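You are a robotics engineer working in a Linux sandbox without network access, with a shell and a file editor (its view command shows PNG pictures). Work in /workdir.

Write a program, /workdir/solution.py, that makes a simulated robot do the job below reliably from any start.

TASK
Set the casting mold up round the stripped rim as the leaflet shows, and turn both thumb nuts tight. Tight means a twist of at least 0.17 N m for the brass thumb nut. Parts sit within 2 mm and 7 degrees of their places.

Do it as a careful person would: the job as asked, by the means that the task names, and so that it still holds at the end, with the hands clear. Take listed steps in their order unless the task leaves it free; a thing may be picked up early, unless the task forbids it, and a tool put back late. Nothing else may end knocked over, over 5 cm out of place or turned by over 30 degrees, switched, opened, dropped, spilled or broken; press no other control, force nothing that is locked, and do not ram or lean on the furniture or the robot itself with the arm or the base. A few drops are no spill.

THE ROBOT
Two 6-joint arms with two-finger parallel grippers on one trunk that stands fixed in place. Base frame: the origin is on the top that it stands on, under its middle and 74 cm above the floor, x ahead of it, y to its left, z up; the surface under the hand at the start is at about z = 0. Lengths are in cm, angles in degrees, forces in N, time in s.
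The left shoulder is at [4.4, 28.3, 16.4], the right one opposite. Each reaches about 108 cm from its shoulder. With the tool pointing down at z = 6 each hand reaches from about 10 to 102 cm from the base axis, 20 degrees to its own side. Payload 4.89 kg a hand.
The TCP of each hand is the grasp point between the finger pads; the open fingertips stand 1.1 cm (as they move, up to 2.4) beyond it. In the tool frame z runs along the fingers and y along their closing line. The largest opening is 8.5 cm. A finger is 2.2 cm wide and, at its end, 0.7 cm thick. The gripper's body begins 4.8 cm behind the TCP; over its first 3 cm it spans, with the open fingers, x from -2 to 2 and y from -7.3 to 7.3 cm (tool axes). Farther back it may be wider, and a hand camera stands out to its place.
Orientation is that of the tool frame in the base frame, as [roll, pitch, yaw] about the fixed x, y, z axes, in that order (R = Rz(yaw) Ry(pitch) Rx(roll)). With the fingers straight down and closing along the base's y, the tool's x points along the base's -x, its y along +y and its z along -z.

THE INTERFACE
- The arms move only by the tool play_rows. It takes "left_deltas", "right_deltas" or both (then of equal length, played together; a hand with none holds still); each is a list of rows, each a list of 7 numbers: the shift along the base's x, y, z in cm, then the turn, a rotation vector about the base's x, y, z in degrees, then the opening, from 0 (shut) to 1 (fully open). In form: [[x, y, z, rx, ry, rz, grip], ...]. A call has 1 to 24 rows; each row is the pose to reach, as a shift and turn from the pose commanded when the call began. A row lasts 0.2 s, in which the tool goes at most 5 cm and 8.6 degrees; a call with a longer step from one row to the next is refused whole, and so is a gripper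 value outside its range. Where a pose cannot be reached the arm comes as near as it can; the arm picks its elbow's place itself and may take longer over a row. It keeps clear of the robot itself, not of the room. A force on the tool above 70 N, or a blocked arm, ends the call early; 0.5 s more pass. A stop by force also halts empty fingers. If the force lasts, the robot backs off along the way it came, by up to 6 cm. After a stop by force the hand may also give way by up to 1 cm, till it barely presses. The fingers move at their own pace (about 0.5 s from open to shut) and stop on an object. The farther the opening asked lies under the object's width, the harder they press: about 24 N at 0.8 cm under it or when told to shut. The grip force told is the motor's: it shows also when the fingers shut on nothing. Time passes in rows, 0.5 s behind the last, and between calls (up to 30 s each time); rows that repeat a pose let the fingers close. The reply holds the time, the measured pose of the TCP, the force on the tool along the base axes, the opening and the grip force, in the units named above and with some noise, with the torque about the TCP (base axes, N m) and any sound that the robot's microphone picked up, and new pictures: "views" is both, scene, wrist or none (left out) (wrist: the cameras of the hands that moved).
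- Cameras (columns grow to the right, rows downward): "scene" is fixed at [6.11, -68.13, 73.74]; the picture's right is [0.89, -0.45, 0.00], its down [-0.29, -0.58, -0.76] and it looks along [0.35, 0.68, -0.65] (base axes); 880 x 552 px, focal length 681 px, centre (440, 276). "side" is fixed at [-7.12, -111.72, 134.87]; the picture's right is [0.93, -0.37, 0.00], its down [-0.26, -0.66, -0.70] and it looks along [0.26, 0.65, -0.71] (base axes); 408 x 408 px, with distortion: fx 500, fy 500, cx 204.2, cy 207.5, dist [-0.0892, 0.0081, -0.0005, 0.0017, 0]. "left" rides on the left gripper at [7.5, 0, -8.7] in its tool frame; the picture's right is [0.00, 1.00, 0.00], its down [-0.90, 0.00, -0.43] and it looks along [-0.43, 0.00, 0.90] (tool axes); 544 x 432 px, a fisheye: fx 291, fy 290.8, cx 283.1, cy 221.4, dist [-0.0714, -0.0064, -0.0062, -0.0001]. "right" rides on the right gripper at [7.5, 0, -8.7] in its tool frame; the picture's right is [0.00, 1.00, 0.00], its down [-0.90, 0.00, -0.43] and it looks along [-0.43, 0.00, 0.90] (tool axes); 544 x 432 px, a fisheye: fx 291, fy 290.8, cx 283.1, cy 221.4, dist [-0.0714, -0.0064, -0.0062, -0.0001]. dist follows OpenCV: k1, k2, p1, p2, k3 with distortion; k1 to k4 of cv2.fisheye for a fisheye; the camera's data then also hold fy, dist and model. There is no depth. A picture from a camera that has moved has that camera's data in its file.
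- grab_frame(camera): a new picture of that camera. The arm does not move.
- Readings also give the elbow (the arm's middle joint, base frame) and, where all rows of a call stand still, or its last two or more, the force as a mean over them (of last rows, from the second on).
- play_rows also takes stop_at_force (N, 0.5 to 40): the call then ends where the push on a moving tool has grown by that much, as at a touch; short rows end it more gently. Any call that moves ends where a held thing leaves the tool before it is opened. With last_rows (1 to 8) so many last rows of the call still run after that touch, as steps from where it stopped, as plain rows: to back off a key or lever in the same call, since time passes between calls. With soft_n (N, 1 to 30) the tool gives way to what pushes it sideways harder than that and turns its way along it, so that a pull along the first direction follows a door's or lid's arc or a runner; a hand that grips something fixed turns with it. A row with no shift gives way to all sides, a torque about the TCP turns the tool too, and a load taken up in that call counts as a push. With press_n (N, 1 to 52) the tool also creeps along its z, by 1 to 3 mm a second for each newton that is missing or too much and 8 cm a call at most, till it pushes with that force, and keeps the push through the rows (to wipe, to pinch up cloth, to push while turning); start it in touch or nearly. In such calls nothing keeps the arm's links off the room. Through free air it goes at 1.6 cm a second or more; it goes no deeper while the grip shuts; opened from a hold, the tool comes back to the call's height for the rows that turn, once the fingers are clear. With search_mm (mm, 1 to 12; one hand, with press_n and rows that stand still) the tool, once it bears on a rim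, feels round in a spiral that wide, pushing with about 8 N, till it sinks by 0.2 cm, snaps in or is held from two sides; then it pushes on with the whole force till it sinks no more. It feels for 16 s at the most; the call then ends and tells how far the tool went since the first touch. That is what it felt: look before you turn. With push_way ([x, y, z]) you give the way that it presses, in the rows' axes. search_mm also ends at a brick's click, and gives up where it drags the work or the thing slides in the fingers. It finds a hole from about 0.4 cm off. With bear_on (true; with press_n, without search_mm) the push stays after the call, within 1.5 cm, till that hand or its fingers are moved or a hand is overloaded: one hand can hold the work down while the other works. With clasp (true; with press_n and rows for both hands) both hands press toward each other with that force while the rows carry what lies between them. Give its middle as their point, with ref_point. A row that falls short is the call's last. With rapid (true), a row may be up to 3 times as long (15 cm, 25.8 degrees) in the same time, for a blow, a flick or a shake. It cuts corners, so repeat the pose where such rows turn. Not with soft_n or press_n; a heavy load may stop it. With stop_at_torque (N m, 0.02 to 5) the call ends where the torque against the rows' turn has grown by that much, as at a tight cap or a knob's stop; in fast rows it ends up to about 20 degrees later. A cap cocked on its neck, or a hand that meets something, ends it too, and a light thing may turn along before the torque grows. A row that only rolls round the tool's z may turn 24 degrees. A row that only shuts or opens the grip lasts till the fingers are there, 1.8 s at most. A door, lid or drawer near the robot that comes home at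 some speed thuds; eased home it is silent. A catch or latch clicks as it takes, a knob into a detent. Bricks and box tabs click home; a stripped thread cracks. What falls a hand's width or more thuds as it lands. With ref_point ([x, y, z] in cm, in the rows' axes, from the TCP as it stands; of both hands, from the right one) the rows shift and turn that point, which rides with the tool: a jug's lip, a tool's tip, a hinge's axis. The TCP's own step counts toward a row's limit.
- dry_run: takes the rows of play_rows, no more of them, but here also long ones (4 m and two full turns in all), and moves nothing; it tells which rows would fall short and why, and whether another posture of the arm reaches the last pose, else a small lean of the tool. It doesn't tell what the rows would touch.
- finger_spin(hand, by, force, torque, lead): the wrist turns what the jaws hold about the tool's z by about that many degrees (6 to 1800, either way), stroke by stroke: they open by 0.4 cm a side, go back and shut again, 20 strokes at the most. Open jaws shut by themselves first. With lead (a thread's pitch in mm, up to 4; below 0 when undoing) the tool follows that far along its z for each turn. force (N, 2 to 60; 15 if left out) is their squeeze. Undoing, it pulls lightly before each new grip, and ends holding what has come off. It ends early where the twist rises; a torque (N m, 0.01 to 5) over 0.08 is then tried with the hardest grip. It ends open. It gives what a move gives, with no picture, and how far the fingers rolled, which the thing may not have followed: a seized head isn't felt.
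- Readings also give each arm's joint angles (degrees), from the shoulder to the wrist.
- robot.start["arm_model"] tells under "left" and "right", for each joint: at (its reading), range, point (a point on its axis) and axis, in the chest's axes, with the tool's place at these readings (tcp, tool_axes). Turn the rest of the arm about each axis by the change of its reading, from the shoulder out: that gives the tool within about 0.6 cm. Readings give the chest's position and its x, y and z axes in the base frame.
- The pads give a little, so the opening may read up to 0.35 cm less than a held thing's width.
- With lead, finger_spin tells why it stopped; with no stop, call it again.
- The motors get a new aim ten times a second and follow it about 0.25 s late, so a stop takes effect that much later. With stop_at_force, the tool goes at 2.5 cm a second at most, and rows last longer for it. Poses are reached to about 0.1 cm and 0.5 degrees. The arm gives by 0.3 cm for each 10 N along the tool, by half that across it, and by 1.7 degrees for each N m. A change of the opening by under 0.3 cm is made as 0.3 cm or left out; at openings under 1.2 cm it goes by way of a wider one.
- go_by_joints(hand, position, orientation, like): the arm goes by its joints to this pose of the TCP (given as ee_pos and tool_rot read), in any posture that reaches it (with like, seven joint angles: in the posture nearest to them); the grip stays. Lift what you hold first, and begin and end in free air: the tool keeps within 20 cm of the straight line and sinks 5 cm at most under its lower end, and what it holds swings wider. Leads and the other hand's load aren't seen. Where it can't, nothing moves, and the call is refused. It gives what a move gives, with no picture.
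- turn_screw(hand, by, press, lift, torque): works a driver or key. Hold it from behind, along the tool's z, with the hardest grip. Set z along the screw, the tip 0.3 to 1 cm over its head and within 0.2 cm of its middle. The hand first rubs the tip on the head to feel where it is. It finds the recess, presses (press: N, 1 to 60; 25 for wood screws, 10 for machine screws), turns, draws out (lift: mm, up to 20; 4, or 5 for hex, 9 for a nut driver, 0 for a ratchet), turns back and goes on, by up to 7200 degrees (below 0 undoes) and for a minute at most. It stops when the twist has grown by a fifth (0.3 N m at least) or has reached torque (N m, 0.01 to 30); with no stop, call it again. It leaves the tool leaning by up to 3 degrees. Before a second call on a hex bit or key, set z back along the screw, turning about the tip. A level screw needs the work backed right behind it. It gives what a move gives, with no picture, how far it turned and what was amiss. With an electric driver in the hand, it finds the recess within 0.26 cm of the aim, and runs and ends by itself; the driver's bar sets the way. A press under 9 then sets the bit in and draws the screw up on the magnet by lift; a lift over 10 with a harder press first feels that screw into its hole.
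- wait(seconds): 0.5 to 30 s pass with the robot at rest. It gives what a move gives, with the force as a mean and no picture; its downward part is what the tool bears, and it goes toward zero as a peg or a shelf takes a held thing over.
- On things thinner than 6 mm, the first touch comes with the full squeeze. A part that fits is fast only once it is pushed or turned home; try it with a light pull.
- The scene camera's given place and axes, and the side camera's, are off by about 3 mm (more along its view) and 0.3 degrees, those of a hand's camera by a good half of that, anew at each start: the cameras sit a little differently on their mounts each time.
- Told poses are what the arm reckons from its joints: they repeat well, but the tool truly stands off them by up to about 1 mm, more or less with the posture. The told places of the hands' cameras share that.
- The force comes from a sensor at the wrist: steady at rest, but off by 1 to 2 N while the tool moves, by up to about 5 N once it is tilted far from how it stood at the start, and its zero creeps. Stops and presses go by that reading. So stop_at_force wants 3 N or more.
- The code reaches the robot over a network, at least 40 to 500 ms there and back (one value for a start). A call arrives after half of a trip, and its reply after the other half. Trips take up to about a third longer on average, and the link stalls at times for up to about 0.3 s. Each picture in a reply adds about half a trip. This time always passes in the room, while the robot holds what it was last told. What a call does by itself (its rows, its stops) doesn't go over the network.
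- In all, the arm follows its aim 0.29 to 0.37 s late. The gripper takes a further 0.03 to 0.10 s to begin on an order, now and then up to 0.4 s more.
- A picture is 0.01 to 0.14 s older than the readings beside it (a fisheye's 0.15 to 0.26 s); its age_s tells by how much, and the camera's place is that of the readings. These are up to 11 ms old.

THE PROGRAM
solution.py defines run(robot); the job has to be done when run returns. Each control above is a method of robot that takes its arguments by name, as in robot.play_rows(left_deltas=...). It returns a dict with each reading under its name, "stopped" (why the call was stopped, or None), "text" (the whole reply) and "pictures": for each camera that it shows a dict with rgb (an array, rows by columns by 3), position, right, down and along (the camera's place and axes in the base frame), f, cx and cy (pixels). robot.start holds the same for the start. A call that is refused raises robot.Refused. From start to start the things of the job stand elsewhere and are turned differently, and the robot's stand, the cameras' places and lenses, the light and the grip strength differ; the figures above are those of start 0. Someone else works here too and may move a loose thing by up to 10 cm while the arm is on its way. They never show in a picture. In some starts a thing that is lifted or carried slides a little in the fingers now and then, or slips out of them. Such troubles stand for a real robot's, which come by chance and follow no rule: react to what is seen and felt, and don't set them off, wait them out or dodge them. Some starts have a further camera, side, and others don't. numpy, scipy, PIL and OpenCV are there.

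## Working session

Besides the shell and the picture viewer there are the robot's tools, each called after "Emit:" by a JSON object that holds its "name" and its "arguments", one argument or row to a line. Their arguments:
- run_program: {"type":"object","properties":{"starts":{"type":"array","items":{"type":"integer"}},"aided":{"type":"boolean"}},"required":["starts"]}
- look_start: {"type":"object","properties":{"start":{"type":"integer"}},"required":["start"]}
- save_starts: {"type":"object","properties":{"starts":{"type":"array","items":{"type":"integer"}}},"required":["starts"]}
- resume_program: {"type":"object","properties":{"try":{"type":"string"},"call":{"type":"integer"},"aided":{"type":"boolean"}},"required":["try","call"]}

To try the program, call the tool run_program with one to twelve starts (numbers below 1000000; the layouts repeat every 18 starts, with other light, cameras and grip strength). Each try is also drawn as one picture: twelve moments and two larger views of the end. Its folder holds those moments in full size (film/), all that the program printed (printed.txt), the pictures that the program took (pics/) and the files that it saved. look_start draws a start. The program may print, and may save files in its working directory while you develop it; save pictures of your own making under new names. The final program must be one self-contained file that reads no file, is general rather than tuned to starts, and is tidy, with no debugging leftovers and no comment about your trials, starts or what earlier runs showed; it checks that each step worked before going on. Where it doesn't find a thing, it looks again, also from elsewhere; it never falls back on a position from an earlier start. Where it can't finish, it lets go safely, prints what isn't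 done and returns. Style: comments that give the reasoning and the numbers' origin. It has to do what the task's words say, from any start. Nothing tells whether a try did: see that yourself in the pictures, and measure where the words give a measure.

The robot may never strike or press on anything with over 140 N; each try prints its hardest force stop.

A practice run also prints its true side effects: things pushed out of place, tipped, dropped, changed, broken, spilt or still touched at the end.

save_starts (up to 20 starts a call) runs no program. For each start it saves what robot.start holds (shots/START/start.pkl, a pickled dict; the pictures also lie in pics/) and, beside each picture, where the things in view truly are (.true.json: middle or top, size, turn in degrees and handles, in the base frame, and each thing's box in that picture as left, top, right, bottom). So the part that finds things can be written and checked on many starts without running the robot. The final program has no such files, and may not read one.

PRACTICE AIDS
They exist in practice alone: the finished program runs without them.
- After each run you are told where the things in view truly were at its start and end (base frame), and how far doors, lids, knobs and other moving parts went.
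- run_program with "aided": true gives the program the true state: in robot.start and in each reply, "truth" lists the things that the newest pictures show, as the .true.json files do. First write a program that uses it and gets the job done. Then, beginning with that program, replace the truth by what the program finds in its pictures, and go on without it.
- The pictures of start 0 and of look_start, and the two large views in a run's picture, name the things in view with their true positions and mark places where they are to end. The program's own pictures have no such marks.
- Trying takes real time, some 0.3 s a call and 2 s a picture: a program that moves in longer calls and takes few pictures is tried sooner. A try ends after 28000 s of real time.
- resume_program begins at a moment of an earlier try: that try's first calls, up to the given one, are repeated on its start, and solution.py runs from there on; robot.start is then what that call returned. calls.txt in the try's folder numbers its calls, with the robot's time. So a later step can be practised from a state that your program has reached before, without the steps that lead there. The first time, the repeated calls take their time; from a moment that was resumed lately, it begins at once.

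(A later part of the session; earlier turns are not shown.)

```bash
cd /workdir; cat src/a_geometry.py src/b_parts.py
```

```text
import collections
import functools
import itertools
import typing

import cv2
import numpy as np
from scipy import ndimage
from scipy.spatial import ConvexHull
from scipy.spatial.transform import Rotation

# ---------------------------------------------------------------------------
# Geometry (cm and degrees throughout)
# ---------------------------------------------------------------------------

X, Y, Z = np.eye(3)


def unit(v):
    return v / (np.linalg.norm(v, axis=-1, keepdims=True) + 1e-12)


def turn(vector):
    """The rotation matrix of a rotation vector."""
    return Rotation.from_rotvec(vector, degrees=True).as_matrix()


def turn_vector(matrix):
    return Rotation.from_matrix(matrix).as_rotvec(degrees=True)


def angle(a, b):
    return np.degrees(np.arctan2(np.linalg.norm(np.cross(a, b)), np.dot(a, b)))


def swing(a, b):
    """The smallest rotation that takes direction a to direction b."""
    axis = np.cross(a, b) + 1e-9 * np.cross(a, (0.6, 0.8, 0))      # opposite directions have no axis of their own
    return turn(axis / (np.linalg.norm(axis) + 1e-30) * angle(a, b))


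def apart(a, b):
    """The distance of two points as seen from above."""
    return np.linalg.norm(a[:2] - b[:2])


def heading(v):
    return np.degrees(np.arctan2(v[1], v[0]))


def wrap(a):
    return (a + 180) % 360 - 180


class Pose:
    """A rigid placement: p -> R p + t."""

    def __init__(self, t=(0, 0, 0), R=np.eye(3)):
        self.t, self.R = np.array(t, float), np.array(R, float)

    def __call__(self, points):
        return np.asarray(points) @ self.R.T + self.t

    def __matmul__(self, other):
        return Pose(self(other.t), self.R @ other.R)

    def inv(self):
        return Pose(-self.t @ self.R, self.R.T)

    def shifted(self, shift):
        return Pose(self.t + shift, self.R)

    def at_height(self, z):
        return Pose((*self.t[:2], z), self.R)

    def turned(self, R, about):
        return Pose(about + R @ (self.t - about), R @ self.R)

    @property
    def tilt(self):
        return angle(self.R[:, 2], Z)


def level(x, y, z, yaw=0.0):
    return Pose((x, y, z), turn(yaw * Z))


class Solid:
    """A convex body, kept as its planes, its triangles and points along its edges."""

    def __init__(self, corners, spacing=0.6):
        corners = np.array(corners, float)
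        hull = ConvexHull(corners)
        planes = np.unique(hull.equations.round(5), axis=0)
        self.normals, self.offsets = planes[:, :3], planes[:, 3]
        self.triangles, self.facing = corners[hull.simplices], hull.equations[:, :3]
        pairs = sorted({tuple(sorted((s[i], s[i - 1]))) for s in hull.simplices for i in range(3)})
        self.points = np.vstack([corners] + [
            np.linspace(a, b, int(np.linalg.norm(a - b) / spacing) + 2)[1:-1] for a, b in corners[np.array(pairs)]])
        self.middle = corners.mean(0)
        self.radius = np.linalg.norm(corners - self.middle, axis=1).max()

    def distance(self, points, stretch=1.0):
        """How far points lie outside (at least); below zero inside. Gaps along z count stretch times."""
        weights = np.where(abs(self.normals[:, 2]) > 0.99, stretch, 1)
        return ((points @ self.normals.T + self.offsets) * weights).max(1)

    def entry(self, eye, rays):
        """How far rays from eye go till they enter it. It is taken a little small, not to hide its own edges."""
        rate = rays @ self.normals.T
        rate[np.abs(rate) < 1e-9] = 1e-9
        cut = -(self.normals @ eye + self.offsets + 0.015) / rate
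        enter, leave = np.where(rate < 0, cut, 0).max(1), np.where(rate > 0, cut, np.inf).min(1)
        return np.where(enter < leave, enter, np.inf)


def rectangle(x0, x1, y0, y1):
    return np.array([[x0, y0], [x1, y0], [x1, y1], [x0, y1]], float)


def polygon(x, y, radius, n, start=0.0):
    a = np.radians(start + np.arange(n) * 360 / n)
    return np.c_[x + radius * np.cos(a), y + radius * np.sin(a)]


def at_height(outline, z):
    return np.c_[outline, np.full(len(outline), float(z))]


def prism(outline, z0, z1, spacing=0.6):
    return Solid(np.vstack([at_height(outline, z0), at_height(outline, z1)]), spacing)


class Shape:
    """What a thing looks like (edges) and the room it takes (solids), in its own axes.

    The origin is the middle of its underside and z is up when it is in place.
    """

    def __init__(self, size):
        self.size = np.array(size, float)
        self.face, self.face_height = [], size[2]     # its outline from above, then those of its windows
        self.middle = Z * size[2] / 2
        self.solids, self.lathes = [], []
        self.points, self.tangents = np.zeros((0, 3)), np.zeros((0, 3))

    def cloud(self):
        return np.vstack([solid.points for solid in self.solids])

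    def skin(self):
        """Points spread evenly over its surface, and the outward directions there."""
        triangles = np.vstack([solid.triangles for solid in self.solids])
        facing = np.vstack([solid.facing for solid in self.solids])
        areas = np.linalg.norm(np.cross(*(triangles[:, 1:] - triangles[:, :1]).swapaxes(0, 1)), axis=1).cumsum()
        count = int(min(50 + areas[-1], 220))
        chosen = np.searchsorted(areas, (np.arange(count) + 0.5) / count * areas[-1])
        points = (np.random.default_rng(0).dirichlet((1, 1, 1), count)[..., None] * triangles[chosen]).sum(1)
        outside = np.all([solid.distance(points) > -0.01 for solid in self.solids], 0)
        return points[outside], facing[chosen][outside]

    def add(self, points, tangents):
        self.points = np.vstack([self.points, points])
        self.tangents = np.vstack([self.tangents, np.broadcast_to(tangents, points.shape)])

    def line(self, a, b, spacing=0.25, trim=0.12):
        self.add(*along_line(np.array(a, float), np.array(b, float), spacing, trim))

    def loop(self, outline, z, **options):
        corners = at_height(outline, z)
        for a, b in zip(corners, np.roll(corners, 1, 0)):
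            self.line(a, b, **options)

    def uprights(self, outline, z0, z1, **options):
        for x, y in outline:
            self.line((x, y, z0), (x, y, z1), **options)

    def ring(self, x, y, z, radius):
        out = at_height(polygon(0, 0, 1, max(10, int(radius * 40))), 0)
        self.add(out * radius + (x, y, z), np.cross(Z, out))

    def lathe(self, x, y, *pieces):
        """A round body from convex pieces of its profile, each [(radius, z), ...] upward."""
        for piece in pieces:
            self.solids.append(Solid(np.vstack([at_height(polygon(x, y, r, 12), z) for r, z in piece]), 1.0))
        profile = [p for piece in pieces for p in piece]
        profile = [p for i, p in enumerate(profile) if i == 0 or p != profile[i - 1]]
        self.lathes.append((np.array([x, y, 0.0]), np.array([(0, profile[0][1]), *profile, (0, profile[-1][1])])))

    def edges(self, eye):
        """Points and directions of the edges that may show from eye."""
        found = [(self.points, self.tangents)]
        for centre, profile in self.lathes:
            found += [(p + centre, t) for p, t in lathe_edges(profile, eye - centre)]
        return np.vstack([p for p, _ in found]), np.vstack([t for _, t in found])


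def along_line(a, b, spacing, trim):
    length = np.linalg.norm(b - a)
    end = min(trim / length, 0.5)
    points = a + np.linspace(end, 1 - end, int(max(length - 2 * trim, 0) / spacing + 1.5))[:, None] * (b - a)
    return points, np.tile((b - a) / length, (len(points), 1))


def lathe_edges(profile, eye):
    """The outline of a round body as seen from eye, and its sharp rings."""
    normals = unit(np.diff(profile, axis=0)[:, ::-1] * (1, -1))
    away, bearing = np.hypot(*eye[:2]) + 1e-9, np.arctan2(eye[1], eye[0])
    for (r, z), below, above in zip(profile[1:-1], normals, normals[1:]):
        out = at_height(polygon(0, 0, 1, max(10, int(r * 45))), 0)
        sight = np.c_[out @ eye - r, np.full(len(out), eye[2] - z)]
        front_below, front_above = sight @ below > 0, sight @ above > 0
        sharp = below @ above < 0.5
        keep = (front_below | front_above) if sharp else (front_below != front_above)
        yield (out * r + z * Z)[keep], np.cross(Z, out)[keep]
    for (r0, z0), (r1, z1), (nr, nz) in zip(profile, profile[1:], normals):
        cosine = (r0 - nz * (eye[2] - z0) / nr) / away if abs(nr) > 1e-6 else 2
        if abs(cosine) < 1:
            for a in (bearing + np.arccos(cosine), bearing - np.arccos(cosine)):
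                out = np.array([np.cos(a), np.sin(a), 0])
                yield along_line(out * r0 + z0 * Z, out * r1 + z1 * Z, 0.15, 0.1)


class Body:
    """A shape at a pose."""

    def __init__(self, shape, pose):
        self.shape, self.pose = shape, pose

    @property
    def middle(self):
        return self.pose(self.shape.middle)

    def points(self):
        return self.pose(self.shape.cloud)

    def entry(self, eye, rays):
        eye, rays = self.pose.inv()(eye), rays @ self.pose.R
        ranges = np.full(len(rays), np.inf)
        for solid in self.shape.solids:
            to = solid.middle - eye
            near = to @ to - (rays @ to) ** 2 < solid.radius ** 2
            if near.any():
                ranges[near] = np.minimum(ranges[near], solid.entry(eye, rays[near]))
        return ranges

    def distance(self, points, limit, stretch=1.0):
        """The least distance of points from it, or limit if that is smaller."""
        points, cloud, margin = self.pose.inv()(points), self.shape.cloud, max(limit, 0)
        points = points[((points > cloud.min(0) - margin) & (points < cloud.max(0) + margin)).all(1)]
        for solid in self.shape.solids if len(points) else ():
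            limit = min(limit, solid.distance(points, stretch).min())
        return limit


def block(outline, z0, z1, spacing):
    shape = Shape((0, 0, z1))
    shape.solids.append(prism(outline, z0, z1, spacing))
    return Body(shape, Pose())


def clearance(movers, bodies, limit, stretch=1.0):
    """The least gap between movers and the bodies or the table, or limit if that is smaller."""
    for mover in movers:
        points = mover.points()
        limit = min(limit, stretch * points[:, 2].min())
        for body in bodies:
            others = body.points()
            if (others.min(0) < points.max(0) + limit).all() and (points.min(0) < others.max(0) + limit).all():
                limit = mover.distance(others, body.distance(points, limit, stretch), stretch)
    return limit


# ---------------------------------------------------------------------------
# The kit and the gripper. Sizes were measured on the parts, in close pictures
# and by touch. The mold's x runs from the domes' end to the cone's end.
# ---------------------------------------------------------------------------

SLAB_TOP, POST_TOP, WALL_TOP, STUD_TOP = 1.2, 5.2, 5.6, 7.8
PLATE_THICK, PIN_HIGH, FRAME_THICK = 1.2, 0.6, 0.8
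STUD_X = 7.0
DOME_PINS, RIM_PIN, CONE_PIN = ((-3.2, 1.8), (-3.2, -1.8)), (-0.4, 0.0), (3.1, 0.0)
STAND_SLOTS, STAND_FLOOR = (-5.1, -1.7, 1.7, 5.1), 0.4
BOARD_THICK = 0.6


def base_shape():
    shape = Shape((17.2, 10.0, STUD_TOP))
    slab = rectangle(-8.57, 8.57, -4.97, 4.97)
    shape.face, shape.face_height = [slab], SLAB_TOP
    shape.loop(slab, SLAB_TOP, spacing=0.35)
    shape.solids.append(prism(slab, 0, SLAB_TOP, 1.0))
    post = np.array([[4.4, 2.4], [5.0, 2.4], [5.0, 2.9], [5.6, 2.9], [5.6, 2.4], [6.2, 2.4],
                     [6.2, 4.2], [4.4, 4.2], [4.4, 3.6], [4.9, 3.6], [4.9, 3.0], [4.4, 3.0]])
    for sx in (1, -1):
        for sy in (1, -1):
            shape.loop(post * (sx, sy), POST_TOP, spacing=0.28, trim=0.15)
            shape.uprights(post[[0, 1, 4, 5, 6, 7, 8, 11]] * (sx, sy), SLAB_TOP, POST_TOP, spacing=0.6, trim=0.3)
            for piece in ((4.4, 5.0, 2.4, 3.0), (5.6, 6.2, 2.4, 4.2), (4.4, 6.2, 3.6, 4.2), (4.9, 6.2, 2.9, 4.2)):
                shape.solids.append(prism(rectangle(*piece) * (sx, sy), SLAB_TOP, POST_TOP, 1.0))
        spacer = polygon(sx * STUD_X, 0, 0.65, 6, 30)
        shape.loop(spacer, WALL_TOP)
        shape.solids.append(prism(spacer, SLAB_TOP, WALL_TOP, 1.0))
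        shape.lathe(sx * STUD_X, 0, [(0.29, WALL_TOP), (0.29, STUD_TOP)])
    return shape


def plate_shape():
    shape = Shape((9.9, 5.9, PLATE_THICK))
    corner = np.array([[4.95, 2.35], [4.35, 2.35], [4.35, 2.95]])
    outline = np.vstack([corner, corner[::-1] * (-1, 1), -corner, corner[::-1] * (1, -1)])
    shape.face = [outline]
    shape.loop(outline, PLATE_THICK)
    shape.loop(outline, 0, spacing=0.4)
    shape.solids += [prism(rectangle(-4.95, 4.95, -2.35, 2.35), 0, PLATE_THICK),
                     prism(rectangle(-4.35, 4.35, -2.95, 2.95), 0, PLATE_THICK)]
    for x, y in (*DOME_PINS, RIM_PIN, CONE_PIN):
        shape.lathe(x, y, [(0.22, PLATE_THICK), (0.22, PLATE_THICK + PIN_HIGH)])
    return shape


def wall_shape(length):
    shape = Shape((length, 0.5, 4.4))
    outline = rectangle(-length / 2, length / 2, -0.25, 0.25)
    shape.loop(outline, 4.4, spacing=0.15)
    shape.loop(outline, 0, spacing=0.15)
    shape.uprights(outline, 0, 4.4, spacing=0.2)
    shape.solids.append(prism(outline, 0, 4.4))
    return shape


def frame_shape():
    shape = Shape((16.0, 8.2, FRAME_THICK))
    outline, window = shape.face = rectangle(-8, 8, -4.1, 4.1), rectangle(-4.8, 4.8, -2.8, 2.8)
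    for z in (0, FRAME_THICK):
        shape.loop(outline, z, spacing=0.3, trim=0.6)
        shape.loop(window, z, spacing=0.3)
    for s in (1, -1):
        for z in (0, FRAME_THICK):
            shape.ring(s * STUD_X, 0, z, 0.38)
        shape.solids += [prism(rectangle(4.8, 8, -4.1, 4.1) * s, 0, FRAME_THICK),
                         prism(rectangle(-8, 8, 2.8, 4.1) * s, 0, FRAME_THICK)]
    return shape


def round_shape(*pieces, rings=()):
    radius, height = max(r for piece in pieces for r, _ in piece), pieces[-1][-1][1]
    shape = Shape((2 * radius, 2 * radius, height))
    shape.face = [polygon(0, 0, radius, 24)]
    shape.lathe(0, 0, *pieces)
    for ring, z in rings:
        shape.ring(0, 0, z, ring)
    return shape


def stand_shape():
    """The walls' stand: its slots run along x, like the walls in it."""
    shape = Shape((11.6, 12.8, 1.4))
    outline = rectangle(-5.8, 5.8, -6.4, 6.4)
    shape.face = [outline]
    shape.loop(outline, 1.4, spacing=0.4)
    shape.solids.append(prism(outline, 0, STAND_FLOOR, 1.0))
    ends = [-6.4, *(y + side for y in STAND_SLOTS for side in (-0.3, 0.3)), 6.4]
    shape.solids += [prism(rectangle(-5.8, 5.8, *rib), 0, 1.4, 1.0) for rib in zip(ends[::2], ends[1::2])]
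    return shape


def leaflet_shape():
    """The leaflet leans back along x. From above, only the strip along its foot shows true."""
    shape = Shape((27, 42, 27))
    shape.face, shape.face_height = [rectangle(0, 3, -21, 21)], 0
    shape.solids.append(Solid([(x, y, z) for x, z in ((0, 0), (13.7, 27), (27, 0)) for y in (-21, 21)], 2.0))
    return shape


BASE, STAND, LEAFLET = base_shape(), stand_shape(), leaflet_shape()
PLATE, FRAME, SHORT_WALL, LONG_WALL = plate_shape(), frame_shape(), wall_shape(5.7), wall_shape(9.7)
DOME = round_shape([(0.7, 0), (0.7, 0.95), (0.66, 1.17), (0.55, 1.37), (0.37, 1.52), (0.12, 1.61)])
CONE = round_shape([(0.72, 0), (0.72, 1.0)], [(0.72, 1.0), (1.2, 2.4), (1.2, 3.2)])
# The rim's lip and hub show on its spoked side only.
RIM = round_shape([(1.8, 0), (1.8, 1.8)], rings=[(0.3, 0), (0.3, 1.8), (0.6, 1.8), (1.6, 1.8)])
NUT = round_shape([(0.7, 0), (0.7, 0.4)], [(1.22, 0.4), (1.22, 1.4)], rings=[(0.31, 0), (0.31, 1.4)])
ROUND, WALLS, ON_PINS = (CONE, RIM, NUT, DOME), (LONG_WALL, SHORT_WALL), (DOME, RIM, CONE)

FULL_OPEN = 8.53


def fingertip(opening):
    """How far the fingertips stand beyond the TCP; they swing on a linkage."""
    return np.interp(opening, (0, 1.4, 2.5, 3.6, 5.0, 6.0, 7.0, 8.1, 8.53),
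                     (2.38, 2.39, 2.36, 2.28, 2.08, 1.88, 1.60, 1.22, 1.07))


@functools.cache
def gripper_shape(opening, camera):
    """The hand in the tool's axes: pads, links, body, flange, a box, and the camera with 0.7 to spare."""
    shape = Shape((0, 0, 0))
    inner, tip = opening / 2, fingertip(opening)
    root = tip - 3.75
    for s in (1, -1):
        links = [(1.3, inner, root), (1.3, inner + 1.4, root), (1.3, inner + 3.1, root - 0.8),
                 (1.3, 6.3 + 0.03 * opening, -6.2 - 0.3 * opening), (1.9, 3.7, -9.0), (1.9, 0.6, -9.0),
                 (1.9, 0.4 + 0.45 * inner, root - 2.6)]
        shape.solids += [
            prism(rectangle(-1.1, 1.1, s * inner, s * (inner + 0.75)), root, tip, 0.4),
            prism(rectangle(-0.85, 0.85, s * (inner + 0.7), s * (inner + 1.35)), root, tip - 0.55),
            Solid([(side * x, s * y, z) for x, y, z in links for side in (1, -1)], 1.5)]
    shape.solids += [prism(rectangle(-2, 2, -3.9, 3.9), -8.0, -4.8, 2.0),
                     prism(polygon(0, 0, 4.2, 8), -28.0, -7.8, 3.0),
                     prism(rectangle(-5.6, 0, -2.2, 2.2), -12.0, -8.0, 2.0)]
    if camera:
        shape.solids.append(prism(rectangle(3, 9.9, -2.8, 2.8), -12.0, -7.5, 2.0))
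    return shape


def gripper(pose, opening, camera=True):
    return Body(gripper_shape(round(float(opening), 1), camera), pose)


def wrist_shape():
    """From the last joint, a link goes 10 along x to the one before, and the next 12.7 along y to the forearm."""
    shape = Shape((0, 0, 0))
    shape.solids += [prism(rectangle(*link), -5, 5, 2.5) for link in ((-5, 15, -5, 5), (5, 15, 5, 18))]
    return shape


WRIST, WRIST_AT = wrist_shape(), -24.2 * Z


class Handle(typing.NamedTuple):
    """A box within a part whose two faces across one axis can be gripped. On a round side they are lines."""
    centre: tuple
    half: tuple
    axis: int


def handles(centre, half, axes):
    return tuple(Handle(centre, half, "xyz".index(axis)) for axis in axes)


class Kind(typing.NamedTuple):
    """How a part is handled. It goes into the mold with the fingers straight down."""
    name: str
    width: float        # between the pads
    tip: float          # the fingertips' height over the part's underside
    yaws: tuple         # how the hand may be turned against the part
    entry: float        # how high over its seat the part meets posts, pin or stud
    ups: tuple          # what points up as it rests: upright first, the others by how many turns lead to that
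    handles: tuple      # to move it or turn it over by
    rest: float = 0.0   # how high over its seat it is let go


ANY = tuple(range(0, 360, 15))
KINDS = {
    PLATE: Kind("plate", 5.9, 0.25, (0, 180), POST_TOP - SLAB_TOP, (Z, X, -Z, Y),
                handles((0, 0, 0.6), (4.3, 2.95, 0.6), "y") + handles((0, 0, 0.6), (4.3, 2.95, 0.6), "z")),
    # Across its whole width, so that a touch on the studs doesn't tip it.
    FRAME: Kind("frame", 8.2, 0.15, (0, 180), STUD_TOP - WALL_TOP, (Z, Y),
                handles((0, 0, 0.4), (7.5, 4.1, 0.4), "y") + handles((6.4, 0, 0.4), (1.6, 2.8, 0.4), "xz")
                + handles((0, 3.45, 0.4), (4.8, 0.65, 0.4), "yz")),
    CONE: Kind("cone", 2.4, 1.6, ANY, PIN_HIGH, (Z, turn(80 * Y) @ Z, -Z),
               handles((0, 0, 2.8), (0, 1.2, 0.4), "y") + handles((0, 0, 1.6), (0.5, 0.5, 1.6), "z")),
    RIM: Kind("rim", 3.5, 0.4, ANY, PIN_HIGH, (Z, X, -Z),
              handles((0, 0, 0.9), (0, 1.75, 0.9), "y") + handles((0, 0, 0.9), (1.2, 1.2, 0.9), "z")),
    DOME: Kind("dome", 1.4, 0.3, ANY, PIN_HIGH, (Z, turn(93 * Y) @ Z),
               handles((0, 0, 0.6), (0, 0.7, 0.6), "y") + handles((0, 0, 0.8), (0.2, 0.2, 0.8), "z")),
    # A nut's collar slips over the stud, and its thread begins 0.6 above the frame.
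    NUT: Kind("nut", 2.4, 0.4, ANY, STUD_TOP - WALL_TOP - FRAME_THICK, (Z, X, -Z),
              handles((0, 0, 0.9), (0, 1.2, 0.5), "y") + handles((0, 0, 0.7), (0.5, 0.5, 0.7), "z"), rest=0.6),
    # No finger fits between a short wall and the cone or stud, so it is held by its ends.
    # The fingers then meet the posts, and it slides the last 0.7 down its slots by itself.
    SHORT_WALL: Kind("short wall", 5.7, 3.3, (90, 270), POST_TOP - SLAB_TOP, (Z, Y),
                     handles((0, 0, 2.2), (2.85, 0.25, 2.2), "xyz"), rest=0.7),
    # A long wall is too long to be held by its ends, so from flat it goes by way of standing on one.
    LONG_WALL: Kind("long wall", 0.5, 3.15, (0, 180), POST_TOP - SLAB_TOP, (Z, X, Y),
                    handles((0, 0, 2.2), (4.85, 0.25, 2.2), "yz")),
}

# The leaflet's order, with each part's seat in the base's axes.
PLATE_TOP = SLAB_TOP + PLATE_THICK
STEPS = [(PLATE, level(0, 0, SLAB_TOP)),
         *((DOME, level(*pin, PLATE_TOP)) for pin in DOME_PINS),
         (RIM, level(*RIM_PIN, PLATE_TOP)),
         (CONE, level(*CONE_PIN, PLATE_TOP)),
         *((SHORT_WALL, level(x, 0, SLAB_TOP, 90)) for x in (-5.3, 5.3)),
         *((LONG_WALL, level(0, y, SLAB_TOP)) for y in (3.3, -3.3)),
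         (FRAME, level(0, 0, WALL_TOP)),
         *((NUT, level(x, 0, WALL_TOP + FRAME_THICK)) for x in (-STUD_X, STUD_X))]


def flipped(part, turns):
    """The part after each of these turns (rotation vectors in its own axes) about the middle of its bulk."""
    bulk = NUT.solids[1].middle if part.shape is NUT else part.shape.middle
    return [Body(part.shape, part.pose @ Pose().turned(turn(vector), bulk)) for vector in turns]


def twins(part):
    """The poses in which the part fills the same room. Of a round one, the first has its y level."""
    if part.shape in ROUND:
        return flipped(part, [(heading(part.pose.R[2]) + yaw) * Z for yaw in ANY])
    return flipped(part, 180 * np.array([0 * Z, Z] if part.shape is PLATE else [0 * Z, Z, X, Y]))


def nearest_rest(part):
    """Which of its ways to rest the part is nearest to, its twin that rests so, and how far off it is."""
    off, rank, twin = min(((angle(twin.pose.R @ up, Z), rank, twin) for twin in twins(part)
                           for rank, up in enumerate(KINDS[part.shape].ups)), key=lambda found: round(found[0], 3))
    return rank, twin, off


def resting(shape, R, at, floor):
    """A part turned by R, with its middle over a point and its lowest point on the floor."""
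    return Body(shape, Pose((*(at - R @ shape.middle)[:2], floor - (shape.cloud @ R[2]).min()), R))
```

```bash
cd /workdir; cat src/e_bench.py src/f_hands.py
```

```text
# ---------------------------------------------------------------------------
# What is known of the table, and how it is learned from pictures
# ---------------------------------------------------------------------------

TABLE = 7, 57, -48, 44      # the part of the table that is searched: x from, to, y from, to
FOUND, SURE = 0.5, 0.7      # shares of a thing's edges that must show to take it as found, and to look no further

# The slack of a thing that stands flat where it was measured, or only about there;
# of a part that is more or less down in its seat; and of one that may lean on something.
NEAR = np.array([0.2, 0.2, 0.05, 0.12, 0.12, 1.0])
FLAT = np.array([0.8, 0.8, 0.05, 0.1, 0.1, 10])
SEATED = np.array([0.1, 0.1, 0.2, 2, 2, 1])
FREE = np.array([0.6, 0.6, 0.6, 8, 8, 8])


class Trouble(Exception):
    """A step didn't go as it should; it may be tried again."""


class Fit(typing.NamedTuple):
    merit: float
    share: float
    slack: np.ndarray
    part: Body


def levelled(pose):
    return Pose(pose.t, turn(heading(pose.R[:, 0]) * Z))


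def around(point, reach):
    return point[0] - reach, point[0] + reach, point[1] - reach, point[1] + reach


def walls_in(stand, views):
    """The walls that are seen in the stand's slots."""
    found = []
    for y in STAND_SLOTS:
        walls = [Body(shape, stand.pose @ level(0, y, STAND_FLOOR)) for shape in WALLS]
        for wall in walls:
            fit(views, [wall], [NEAR], [stand], FINE)
        shares = [support(views, wall, [stand]).share for wall in walls]
        log_walls(shares)  # DEBUG
        if max(shares) > FOUND + 0.05:
            found.append(walls[np.argmax(shares)])
    return found


class Bench:
    def __init__(self):
        self.board = self.leaflet = self.base = self.stand = None
        self.sides = []         # the room beyond the board's ends, where other things lie
        self.loose = []         # parts that aren't known to be in place
        self.placed = {}        # for each step that is done, its part's pose in the base's axes
        self.refuted = []       # (shape, point) where a close look showed no such part
        self.stale = True       # the whole table has to be looked over

    def built(self):
        return {step: Body(STEPS[step][0], self.base.pose @ pose) for step, pose in self.placed.items()}

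    def things(self, but=None):
        things = [self.board, self.leaflet, self.base, self.stand, *self.loose, *self.built().values()]
        return [thing for thing in things if thing and thing is not but]

    def floors(self, point):
        """The heights of what lies under a point, or within 0.4 cm of that."""
        rays = unit(at_height(np.vstack([(0, 0), polygon(0, 0, 0.4, 6)]), -100))
        ranges = np.min([thing.entry(point + 100 * Z, rays) for thing in self.things()], 0)
        return {round(max(point[2] + 100 - distance, 0), 1) for distance in ranges}

    def seat(self, step, height=0.0):
        """A step's part in its place. The pins go with the plate, which has a little play in the base."""
        shape, pose = STEPS[step]
        if shape in ON_PINS:
            pose = self.placed.get(0, STEPS[0][1]) @ pose.shifted(-SLAB_TOP * Z)
        return Body(shape, self.base.pose @ pose.shifted(height * Z))

    def over_seat(self, step, part):
        """How high the part stands over its seat; infinite if it is beside that, or askew.
        One that has missed its pin or slots is at least 0.6 cm off, one way or another."""
        seat = self.seat(step)
        off = part.middle - seat.middle
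        askew = part.pose.tilt if part.shape in ROUND else min(
            np.linalg.norm(turn_vector(twin.pose.R @ seat.pose.R.T))
            for twin in ([part] if part.shape is PLATE else twins(part)))
        return abs(off[2]) if np.hypot(*off[:2]) < 0.25 and askew < 5 else np.inf

    def accept(self, step, part):
        self.loose.remove(part)
        seat = STEPS[step][1]
        measured = levelled(self.base.pose.inv() @ part.pose).at_height(seat.t[2])
        self.placed[step] = measured if part.shape is PLATE else seat

    # --- The base, the stand, the board and the leaflet -------------------------

    def find_fixtures(self, views):
        low = TopView(views, TABLE, BOARD_THICK, 0.2)
        self.board = low.board()
        # Things beyond the board's ends aren't measured; they are given 15 cm of height.
        ends = self.board.points()[:, 1]
        self.sides = [block(rectangle(10, 80, end, end + way * 40), 0, 15, 5.0)
                      for end, way in ((ends.max() + 2, 1), (ends.min() - 1, -1))]
        top = TopView(views, TABLE, BOARD_THICK + SLAB_TOP, 0.2)
        # The base is alike at both ends; these turns put the cone's end to the right, as the leaflet shows it.
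        bases = self.fixtures(views, BASE, top.matches(BASE, range(-180, 0, 4))[:3])
        if not bases:
            raise Trouble("the mold's base is not in sight")
        base = self.base = bases[0]
        # The stand is nearly square, so it is also tried crosswise, and the walls in its slots decide.
        poses = top.matches(STAND, range(0, 180, 4))[:2]
        poses += top.matches(STAND, [heading(poses[0].R[:, 1])])[:1] if poses else []
        self.stand = max(self.fixtures(views, STAND, poses), key=lambda stand: len(walls_in(stand, views)), default=None)
        # The leaflet stands behind the work and faces the robot.
        self.leaflet = next((Body(LEAFLET, pose) for pose in low.matches(LEAFLET, range(-30, 31, 2))
                             if pose.t[0] > base.middle[0] + 5), None)

    def fixtures(self, views, shape, poses):
        """Those of these guesses at a thing on the board that fit, the best first."""
        found = {}
        for pose in poses:
            body = Body(shape, pose.at_height(BOARD_THICK))
            within = [Body(STEPS[step][0], body.pose @ seat) for step, seat in self.placed.items() if shape is BASE]
            fit(views, [body], [FLAT], within)
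            found[body] = support(views, body, within).share
        return sorted((body for body in found if found[body] > FOUND), key=found.get, reverse=True)

    def measure(self, views, others, view_slack=FIXED):
        """Measure the base afresh, since it stands loose, and the plate in it while its pins are needed."""
        base, built = Body(BASE, levelled(self.base.pose)), self.built()
        plate = [built.pop(0)] if 0 in built and len(built) < 4 else []
        others = [*built.values(), *others]
        fit(views, [base, *plate], [NEAR, *(NEAR * (0.5, 0.5, 1, 1, 1, 0.7) for _ in plate)], others,
            view_slack=view_slack)
        share = support(views, base, [*plate, *others]).share
        log("  base", views[0].number, show(base.pose), "%.2f" % share)  # DEBUG
        # A part that has fallen onto it may hide much of it.
        if share < 0.4:
            self.stale = True
            raise Trouble("the base is not where it was")
        self.base = base
        if plate:
            self.placed[0] = levelled(base.pose.inv() @ plate[0].pose).at_height(SLAB_TOP)

    # --- The parts -------------------------------------------------------------------

    def rests(self, part, turns):
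        """The part, turned in each of these ways, on each floor under it."""
        floors = self.floors(part.middle)
        return [resting(part.shape, R, part.middle, floor) for R in turns for floor in floors]

    def fitted(self, guess, slack, views):
        """Fit a guess; one that may lean is also tried resting flat. Gives the fits that could be true."""
        shape, others = guess.shape, [thing for thing in self.things() if thing is not self.leaflet]
        part = Body(shape, guess.pose)
        fit(views, [part], [slack], others)
        # Only the pins tell the plate's ends and sides apart, only lip and hub the rim's, only the collar a nut's.
        if shape in (PLATE, RIM, NUT):
            ways = flipped(part, 180 * np.array([0 * Z, X, Y, Z][:4 if shape is PLATE else 2]))
            merits = [support(views, way, others).margin + 3 * way.pose.R[2, 2] for way in ways]
            log_flip(shape, ways, merits)  # DEBUG
            part = ways[np.argmax(merits)]
        share, colour = support(views, part, others).share, colour_share(views, part, others)
        # It has to rest on something, and be sunk in nothing but the pins and studs that go into it.
        sunk = min(other.distance(part.points(), 0) for other in others) < -0.45
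        afloat = clearance([part], others, 0.5) > 0.45
        refuted = any(shape is other and apart(point, part.middle) < 1.5 for other, point in self.refuted)
        # Parts mostly rest flat, and mostly upright; that decides between fits that are about as good.
        merit = share + 0.5 * colour + 0.1 * (slack is not FREE) + 0.03 * (part.pose.tilt < 5)
        log_guess(part, merit, share, colour, sunk + 2 * afloat, slack is not FREE)  # DEBUG
        # White takes on the tint of what is near it, so clear edges may make up for the colour.
        if share > max(FOUND, SURE - 0.6 * colour) and not (sunk or afloat or refuted):
            yield Fit(merit, share, slack, part)
        if slack is FREE:
            rank, twin, off = nearest_rest(part)
            R = swing(twin.pose.R @ KINDS[shape].ups[rank], Z) @ part.pose.R
            for flat in self.rests(part, [R]) if off < 25 else ():
                yield from self.fitted(flat, FLAT, views)

    def guesses(self, shape, views, area):
        """Groups of guesses with their slack: first upright where the view from above shows the part's
        outline, then in any way where the pictures show its colour."""
        things = self.things()
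        if shape not in WALLS:
            top = TopView(views, area, max(shape.size[2], 1.6), 0.2)
            parts = [Body(shape, pose) for pose in top.matches(shape, [0] if shape in ROUND else range(0, 180, 4))]
            alike = [thing for thing in things if thing is self.leaflet or COLOURS.get(thing.shape) is COLOURS[shape]]
            parts = [part for part in parts if all(thing.distance(part.middle[None], 1) > 0.3 for thing in alike)]
            for part in parts[:3]:
                yield self.rests(part, [part.pose.R]), FREE
        silhouettes = Silhouettes(views, shape, things)
        turns = [turn(yaw * Z) @ swing(up, Z) for up in KINDS[shape].ups for yaw in range(0, 360, 30 if up[0] else 360)]
        for blob in silhouettes.blobs(area):
            parts = silhouettes.poses(blob)
            if parts and shape in ROUND:
                # A small part's outline tells little of how it is turned.
                yield self.rests(parts[0], turns), FLAT
            yield parts, FREE

    def find(self, shape, views, area, hints=(), enough=SURE):
        """Measure a part that is none of the known things: by the hints, else anywhere in the area."""
        fits = []
        for parts, slack in itertools.chain(hints, self.guesses(shape, views, area)):
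            fits += [fitted for part in parts for fitted in self.fitted(part, slack, views)]
            if any(fitted.share > enough and fitted.slack is not FREE for fitted in fits):
                break
        log_fits(shape, views, fits)  # DEBUG
        if fits:
            _, _, slack, part = max(fits, key=lambda fitted: fitted.merit)
            fit(views, [part], [slack], self.things(self.leaflet), FINE, view_slack=ARM)
            return part

    def missing(self, shape):
        """How many parts of this shape are neither placed nor known to lie somewhere."""
        return sum(other is shape for other, _ in STEPS) - sum(thing.shape is shape for thing in self.things())

    def find_parts(self, views):
        """Find, to about 0.3 cm, all parts that aren't placed.
        A small part fits into a big one of its colour, so the big ones go first."""
        self.loose = []
        for wall in walls_in(self.stand, views) if self.stand else ():
            if self.missing(wall.shape):
                self.loose.append(wall)
        for shape in (PLATE, FRAME, *WALLS, *ROUND):
            while self.missing(shape) and (part := self.find(shape, views, TABLE, enough=FOUND + 0.05)):
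                self.loose.append(part)
        self.stale = False

    def review(self, views):
        """A placed part that is plainly gone from its seat, and seen elsewhere, counts as loose again."""
        for step, part in self.built().items():
            pose = self.placed.pop(step)
            gone = support(views, part, self.things()).margin < -15 and colour_share(views, part, self.things()) < 0.3
            moved = gone and self.find(part.shape, views, around(part.middle, 12))
            if moved and self.over_seat(step, moved) > 0.5:
                self.loose.append(moved)
            else:
                self.placed[step] = pose


# ---------------------------------------------------------------------------
# The hands
# ---------------------------------------------------------------------------

DOWN = np.diag([-1.0, 1.0, -1.0])             # fingers down, camera toward the robot
CAMERA_AT, CAMERA_TILT = np.array([7.5, 0.0, -8.8]), 25.4
NEAREST = 26.0          # nearer to its own first joint, a hand that points down meets its arm
PARKED = 115            # swung so far outward, an arm leaves the whole table to the other
HIGH = 34.0             # the fingers then pass over the leaflet (27 high) and all else on the table


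def pointing(yaw, lean=0.0):
    """Fingers down, turned by yaw; a lean above 0 swings the camera's side up."""
    return turn(yaw * Z) @ turn(lean * Y) @ DOWN


def yaw_and_lean(R):
    """Split an orientation into a turn about the vertical and the rotation vector of its lean."""
    lean = swing(-Z, R[:, 2])
    return heading(-(lean.T @ R)[:, 0]), turn_vector(lean)


class Hand:
    def __init__(self, robot, name, readings):
        self.robot, self.name, self.readings = robot, name, readings
        self.side = 1 if name == "left" else -1
        model = robot.start["arm_model"][name]
        self.pivot = np.array(model["point"][0][:2]) + robot.start["chest position"][:2]
        self.offset = abs((np.array(model["tcp"]) - model["point"][0]) @ model["axis"][1])
        self.mount = None           # the camera's error on its mount, once it is measured
        self.aim = self.pose        # the commanded pose, which rows count from
        self.opening = self.width   # the commanded opening

    def read(self, name):
        return np.array(self.readings[f"{self.name}_{name}"], float)

    @property
    def pose(self):
        return Pose(self.read("ee_pos"), Rotation.from_euler("xyz", self.read("tool_rot"), degrees=True).as_matrix())

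    @property
    def width(self):
        return float(self.read("width"))

    def call(self, control, **arguments):
        try:
            reply = getattr(self.robot, control)(**arguments)
        except self.robot.Refused as refusal:
            raise Trouble(f"{control} was refused: {refusal}") from refusal
        if control != "dry_run":
            self.readings.update(reply)
        log_call(self, control, arguments, reply)  # DEBUG
        return reply

    def bearing(self, point):
        """The heading of the arm when its wrist is over that point."""
        reach = point[:2] - self.pivot
        return heading(reach) + self.side * np.degrees(np.arcsin(min(self.offset / np.linalg.norm(reach), 1)))

    def roll(self, pose):
        """About how far the wrist is rolled at that pose; it ends at 175 degrees either way."""
        return wrap(yaw_and_lean(pose.R)[0] - self.bearing(pose(WRIST_AT)))

    def wrist(self, pose):
        centre = pose(WRIST_AT)
        outward = turn((self.bearing(centre) + self.side * 90) * Z) @ X
        back = self.side * unit(np.cross(outward, pose.R[:, 2]))
        return Body(WRIST, Pose(centre, np.c_[back, outward, np.cross(back, outward)]))

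    def distance(self, point):
        return np.linalg.norm(point[:2] - self.pivot)

    def reachable(self, pose):
        """That pose, pushed out of the ring round the arm's foot that the hand can't enter."""
        out = np.append(unit(pose.t[:2] - self.pivot), 0)
        return pose.shifted(out * max(NEAREST - self.distance(pose.t), 0))

    def way(self, start, goal, step):
        """Poses after start on the way to goal, rolling the way round that the wrist can."""
        yaws = [self.roll(p) + self.bearing(p(WRIST_AT)) for p in (start, goal)]
        leans = [yaw_and_lean(p.R)[1] for p in (start, goal)]
        turning = abs(yaws[1] - yaws[0]) + np.linalg.norm(leans[1] - leans[0])
        length = np.linalg.norm(goal.t - start.t)
        count = int(max(length / step, turning / 8.0)) + 1
        poses = [Pose(start.t + s * (goal.t - start.t),
                      turn(leans[0] + s * (leans[1] - leans[0])) @ pointing(yaws[0] + s * (yaws[1] - yaws[0])))
                 for s in np.arange(1, count) / count]
        return [*(map(self.reachable, poses) if length > 10 else poses), goal]

    def rows(self, poses):
        grip = float(np.clip(self.opening / FULL_OPEN, 0, 1))
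        rows = [[*(pose.t - self.aim.t).tolist(), *turn_vector(pose.R @ self.aim.R.T).tolist(), grip] for pose in poses]
        return {f"{self.name}_deltas": rows}

    def reaches(self, *goals):
        if any(abs(self.roll(goal)) > 165 for goal in goals):
            return False
        poses = self.way(self.aim, goals[0], 20)
        return "fall short" not in self.call("dry_run", **self.rows([*poses[:-1][5::6], *goals]))["text"]

    def play(self, poses, picture=False, **options):
        """Follow poses; 22 rows a call keep its turn under 180 degrees. Tells why it ended early, if it did."""
        for first in range(0, len(poses), 22):
            part = poses[first:first + 22]
            last = picture and first + 22 >= len(poses)
            reply = self.call("play_rows", **self.rows(part), **options, **({"views": "wrist"} if last else {}))
            trouble = reply["stopped"] or ("can't reach" if "out of reach" in reply["text"] else None)
            # A call that ends early leaves the hand commanded to where it is.
            self.aim = self.pose if trouble or "press_n" in options else part[-1]
            if trouble:
                return trouble

    def move(self, *goals, settle=0, picture=False):
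        """Move through free air. The arm follows 0.3 s late, so it waits a row at each corner."""
        poses = []
        for start, goal in zip((self.aim, *goals), goals):
            if np.abs(goal.t - start.t).max() > 0.01 or np.abs(goal.R - start.R).max() > 0.001:
                poses += poses[-1:] + self.way(start, goal, 4.2)
        trouble = self.play((poses or [self.aim]) + [goals[-1]] * settle, picture)
        if trouble:
            raise Trouble(f"the {self.name} hand: {trouble}")

    def look(self, *goals):
        """Move and take a picture; it is up to 0.26 s old, so the hand first stands for three rows."""
        self.move(*goals, settle=3, picture=True)
        view = View(self.readings["pictures"][self.name], self.mount or Pose(), gripper(self.pose, self.width, False))
        log_view(self, view)  # DEBUG
        return view

    def feel(self, *legs, force=4):
        """Move along legs of (goal, cm a row) till something is touched; True if it was."""
        poses = []
        for start, (goal, step) in zip((self.aim, *(goal for goal, _ in legs)), legs):
            poses += self.way(start, goal, step)
        return bool(self.play(poses + poses[-1:], stop_at_force=force))

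    def search(self):
        """Feel round for the hole that the held part just missed, and push the part in; True if it was caught.
        A harder push would tip a flat part out of the fingers."""
        return "it sank" in (self.play([self.aim] * 3, press_n=4, search_mm=3) or "")

    def set_opening(self, opening):
        self.opening = opening
        self.play([self.aim] * 2)

    def swing_to(self, goal):
        """Swing the arm round its foot, high up, to that angle outward from straight ahead."""
        now = self.side * heading(self.aim.t[:2] - self.pivot)
        angles = self.side * np.linspace(max(now, 0), goal, int(abs(goal - max(now, 0)) / 35) + 2)
        stops = [Pose((*(self.pivot + 46 * turn(a * Z)[:2, 0]), HIGH), pointing(a)) for a in angles]
        if abs(goal - now) > 5:
            self.move(self.aim.at_height(HIGH), *stops)
```

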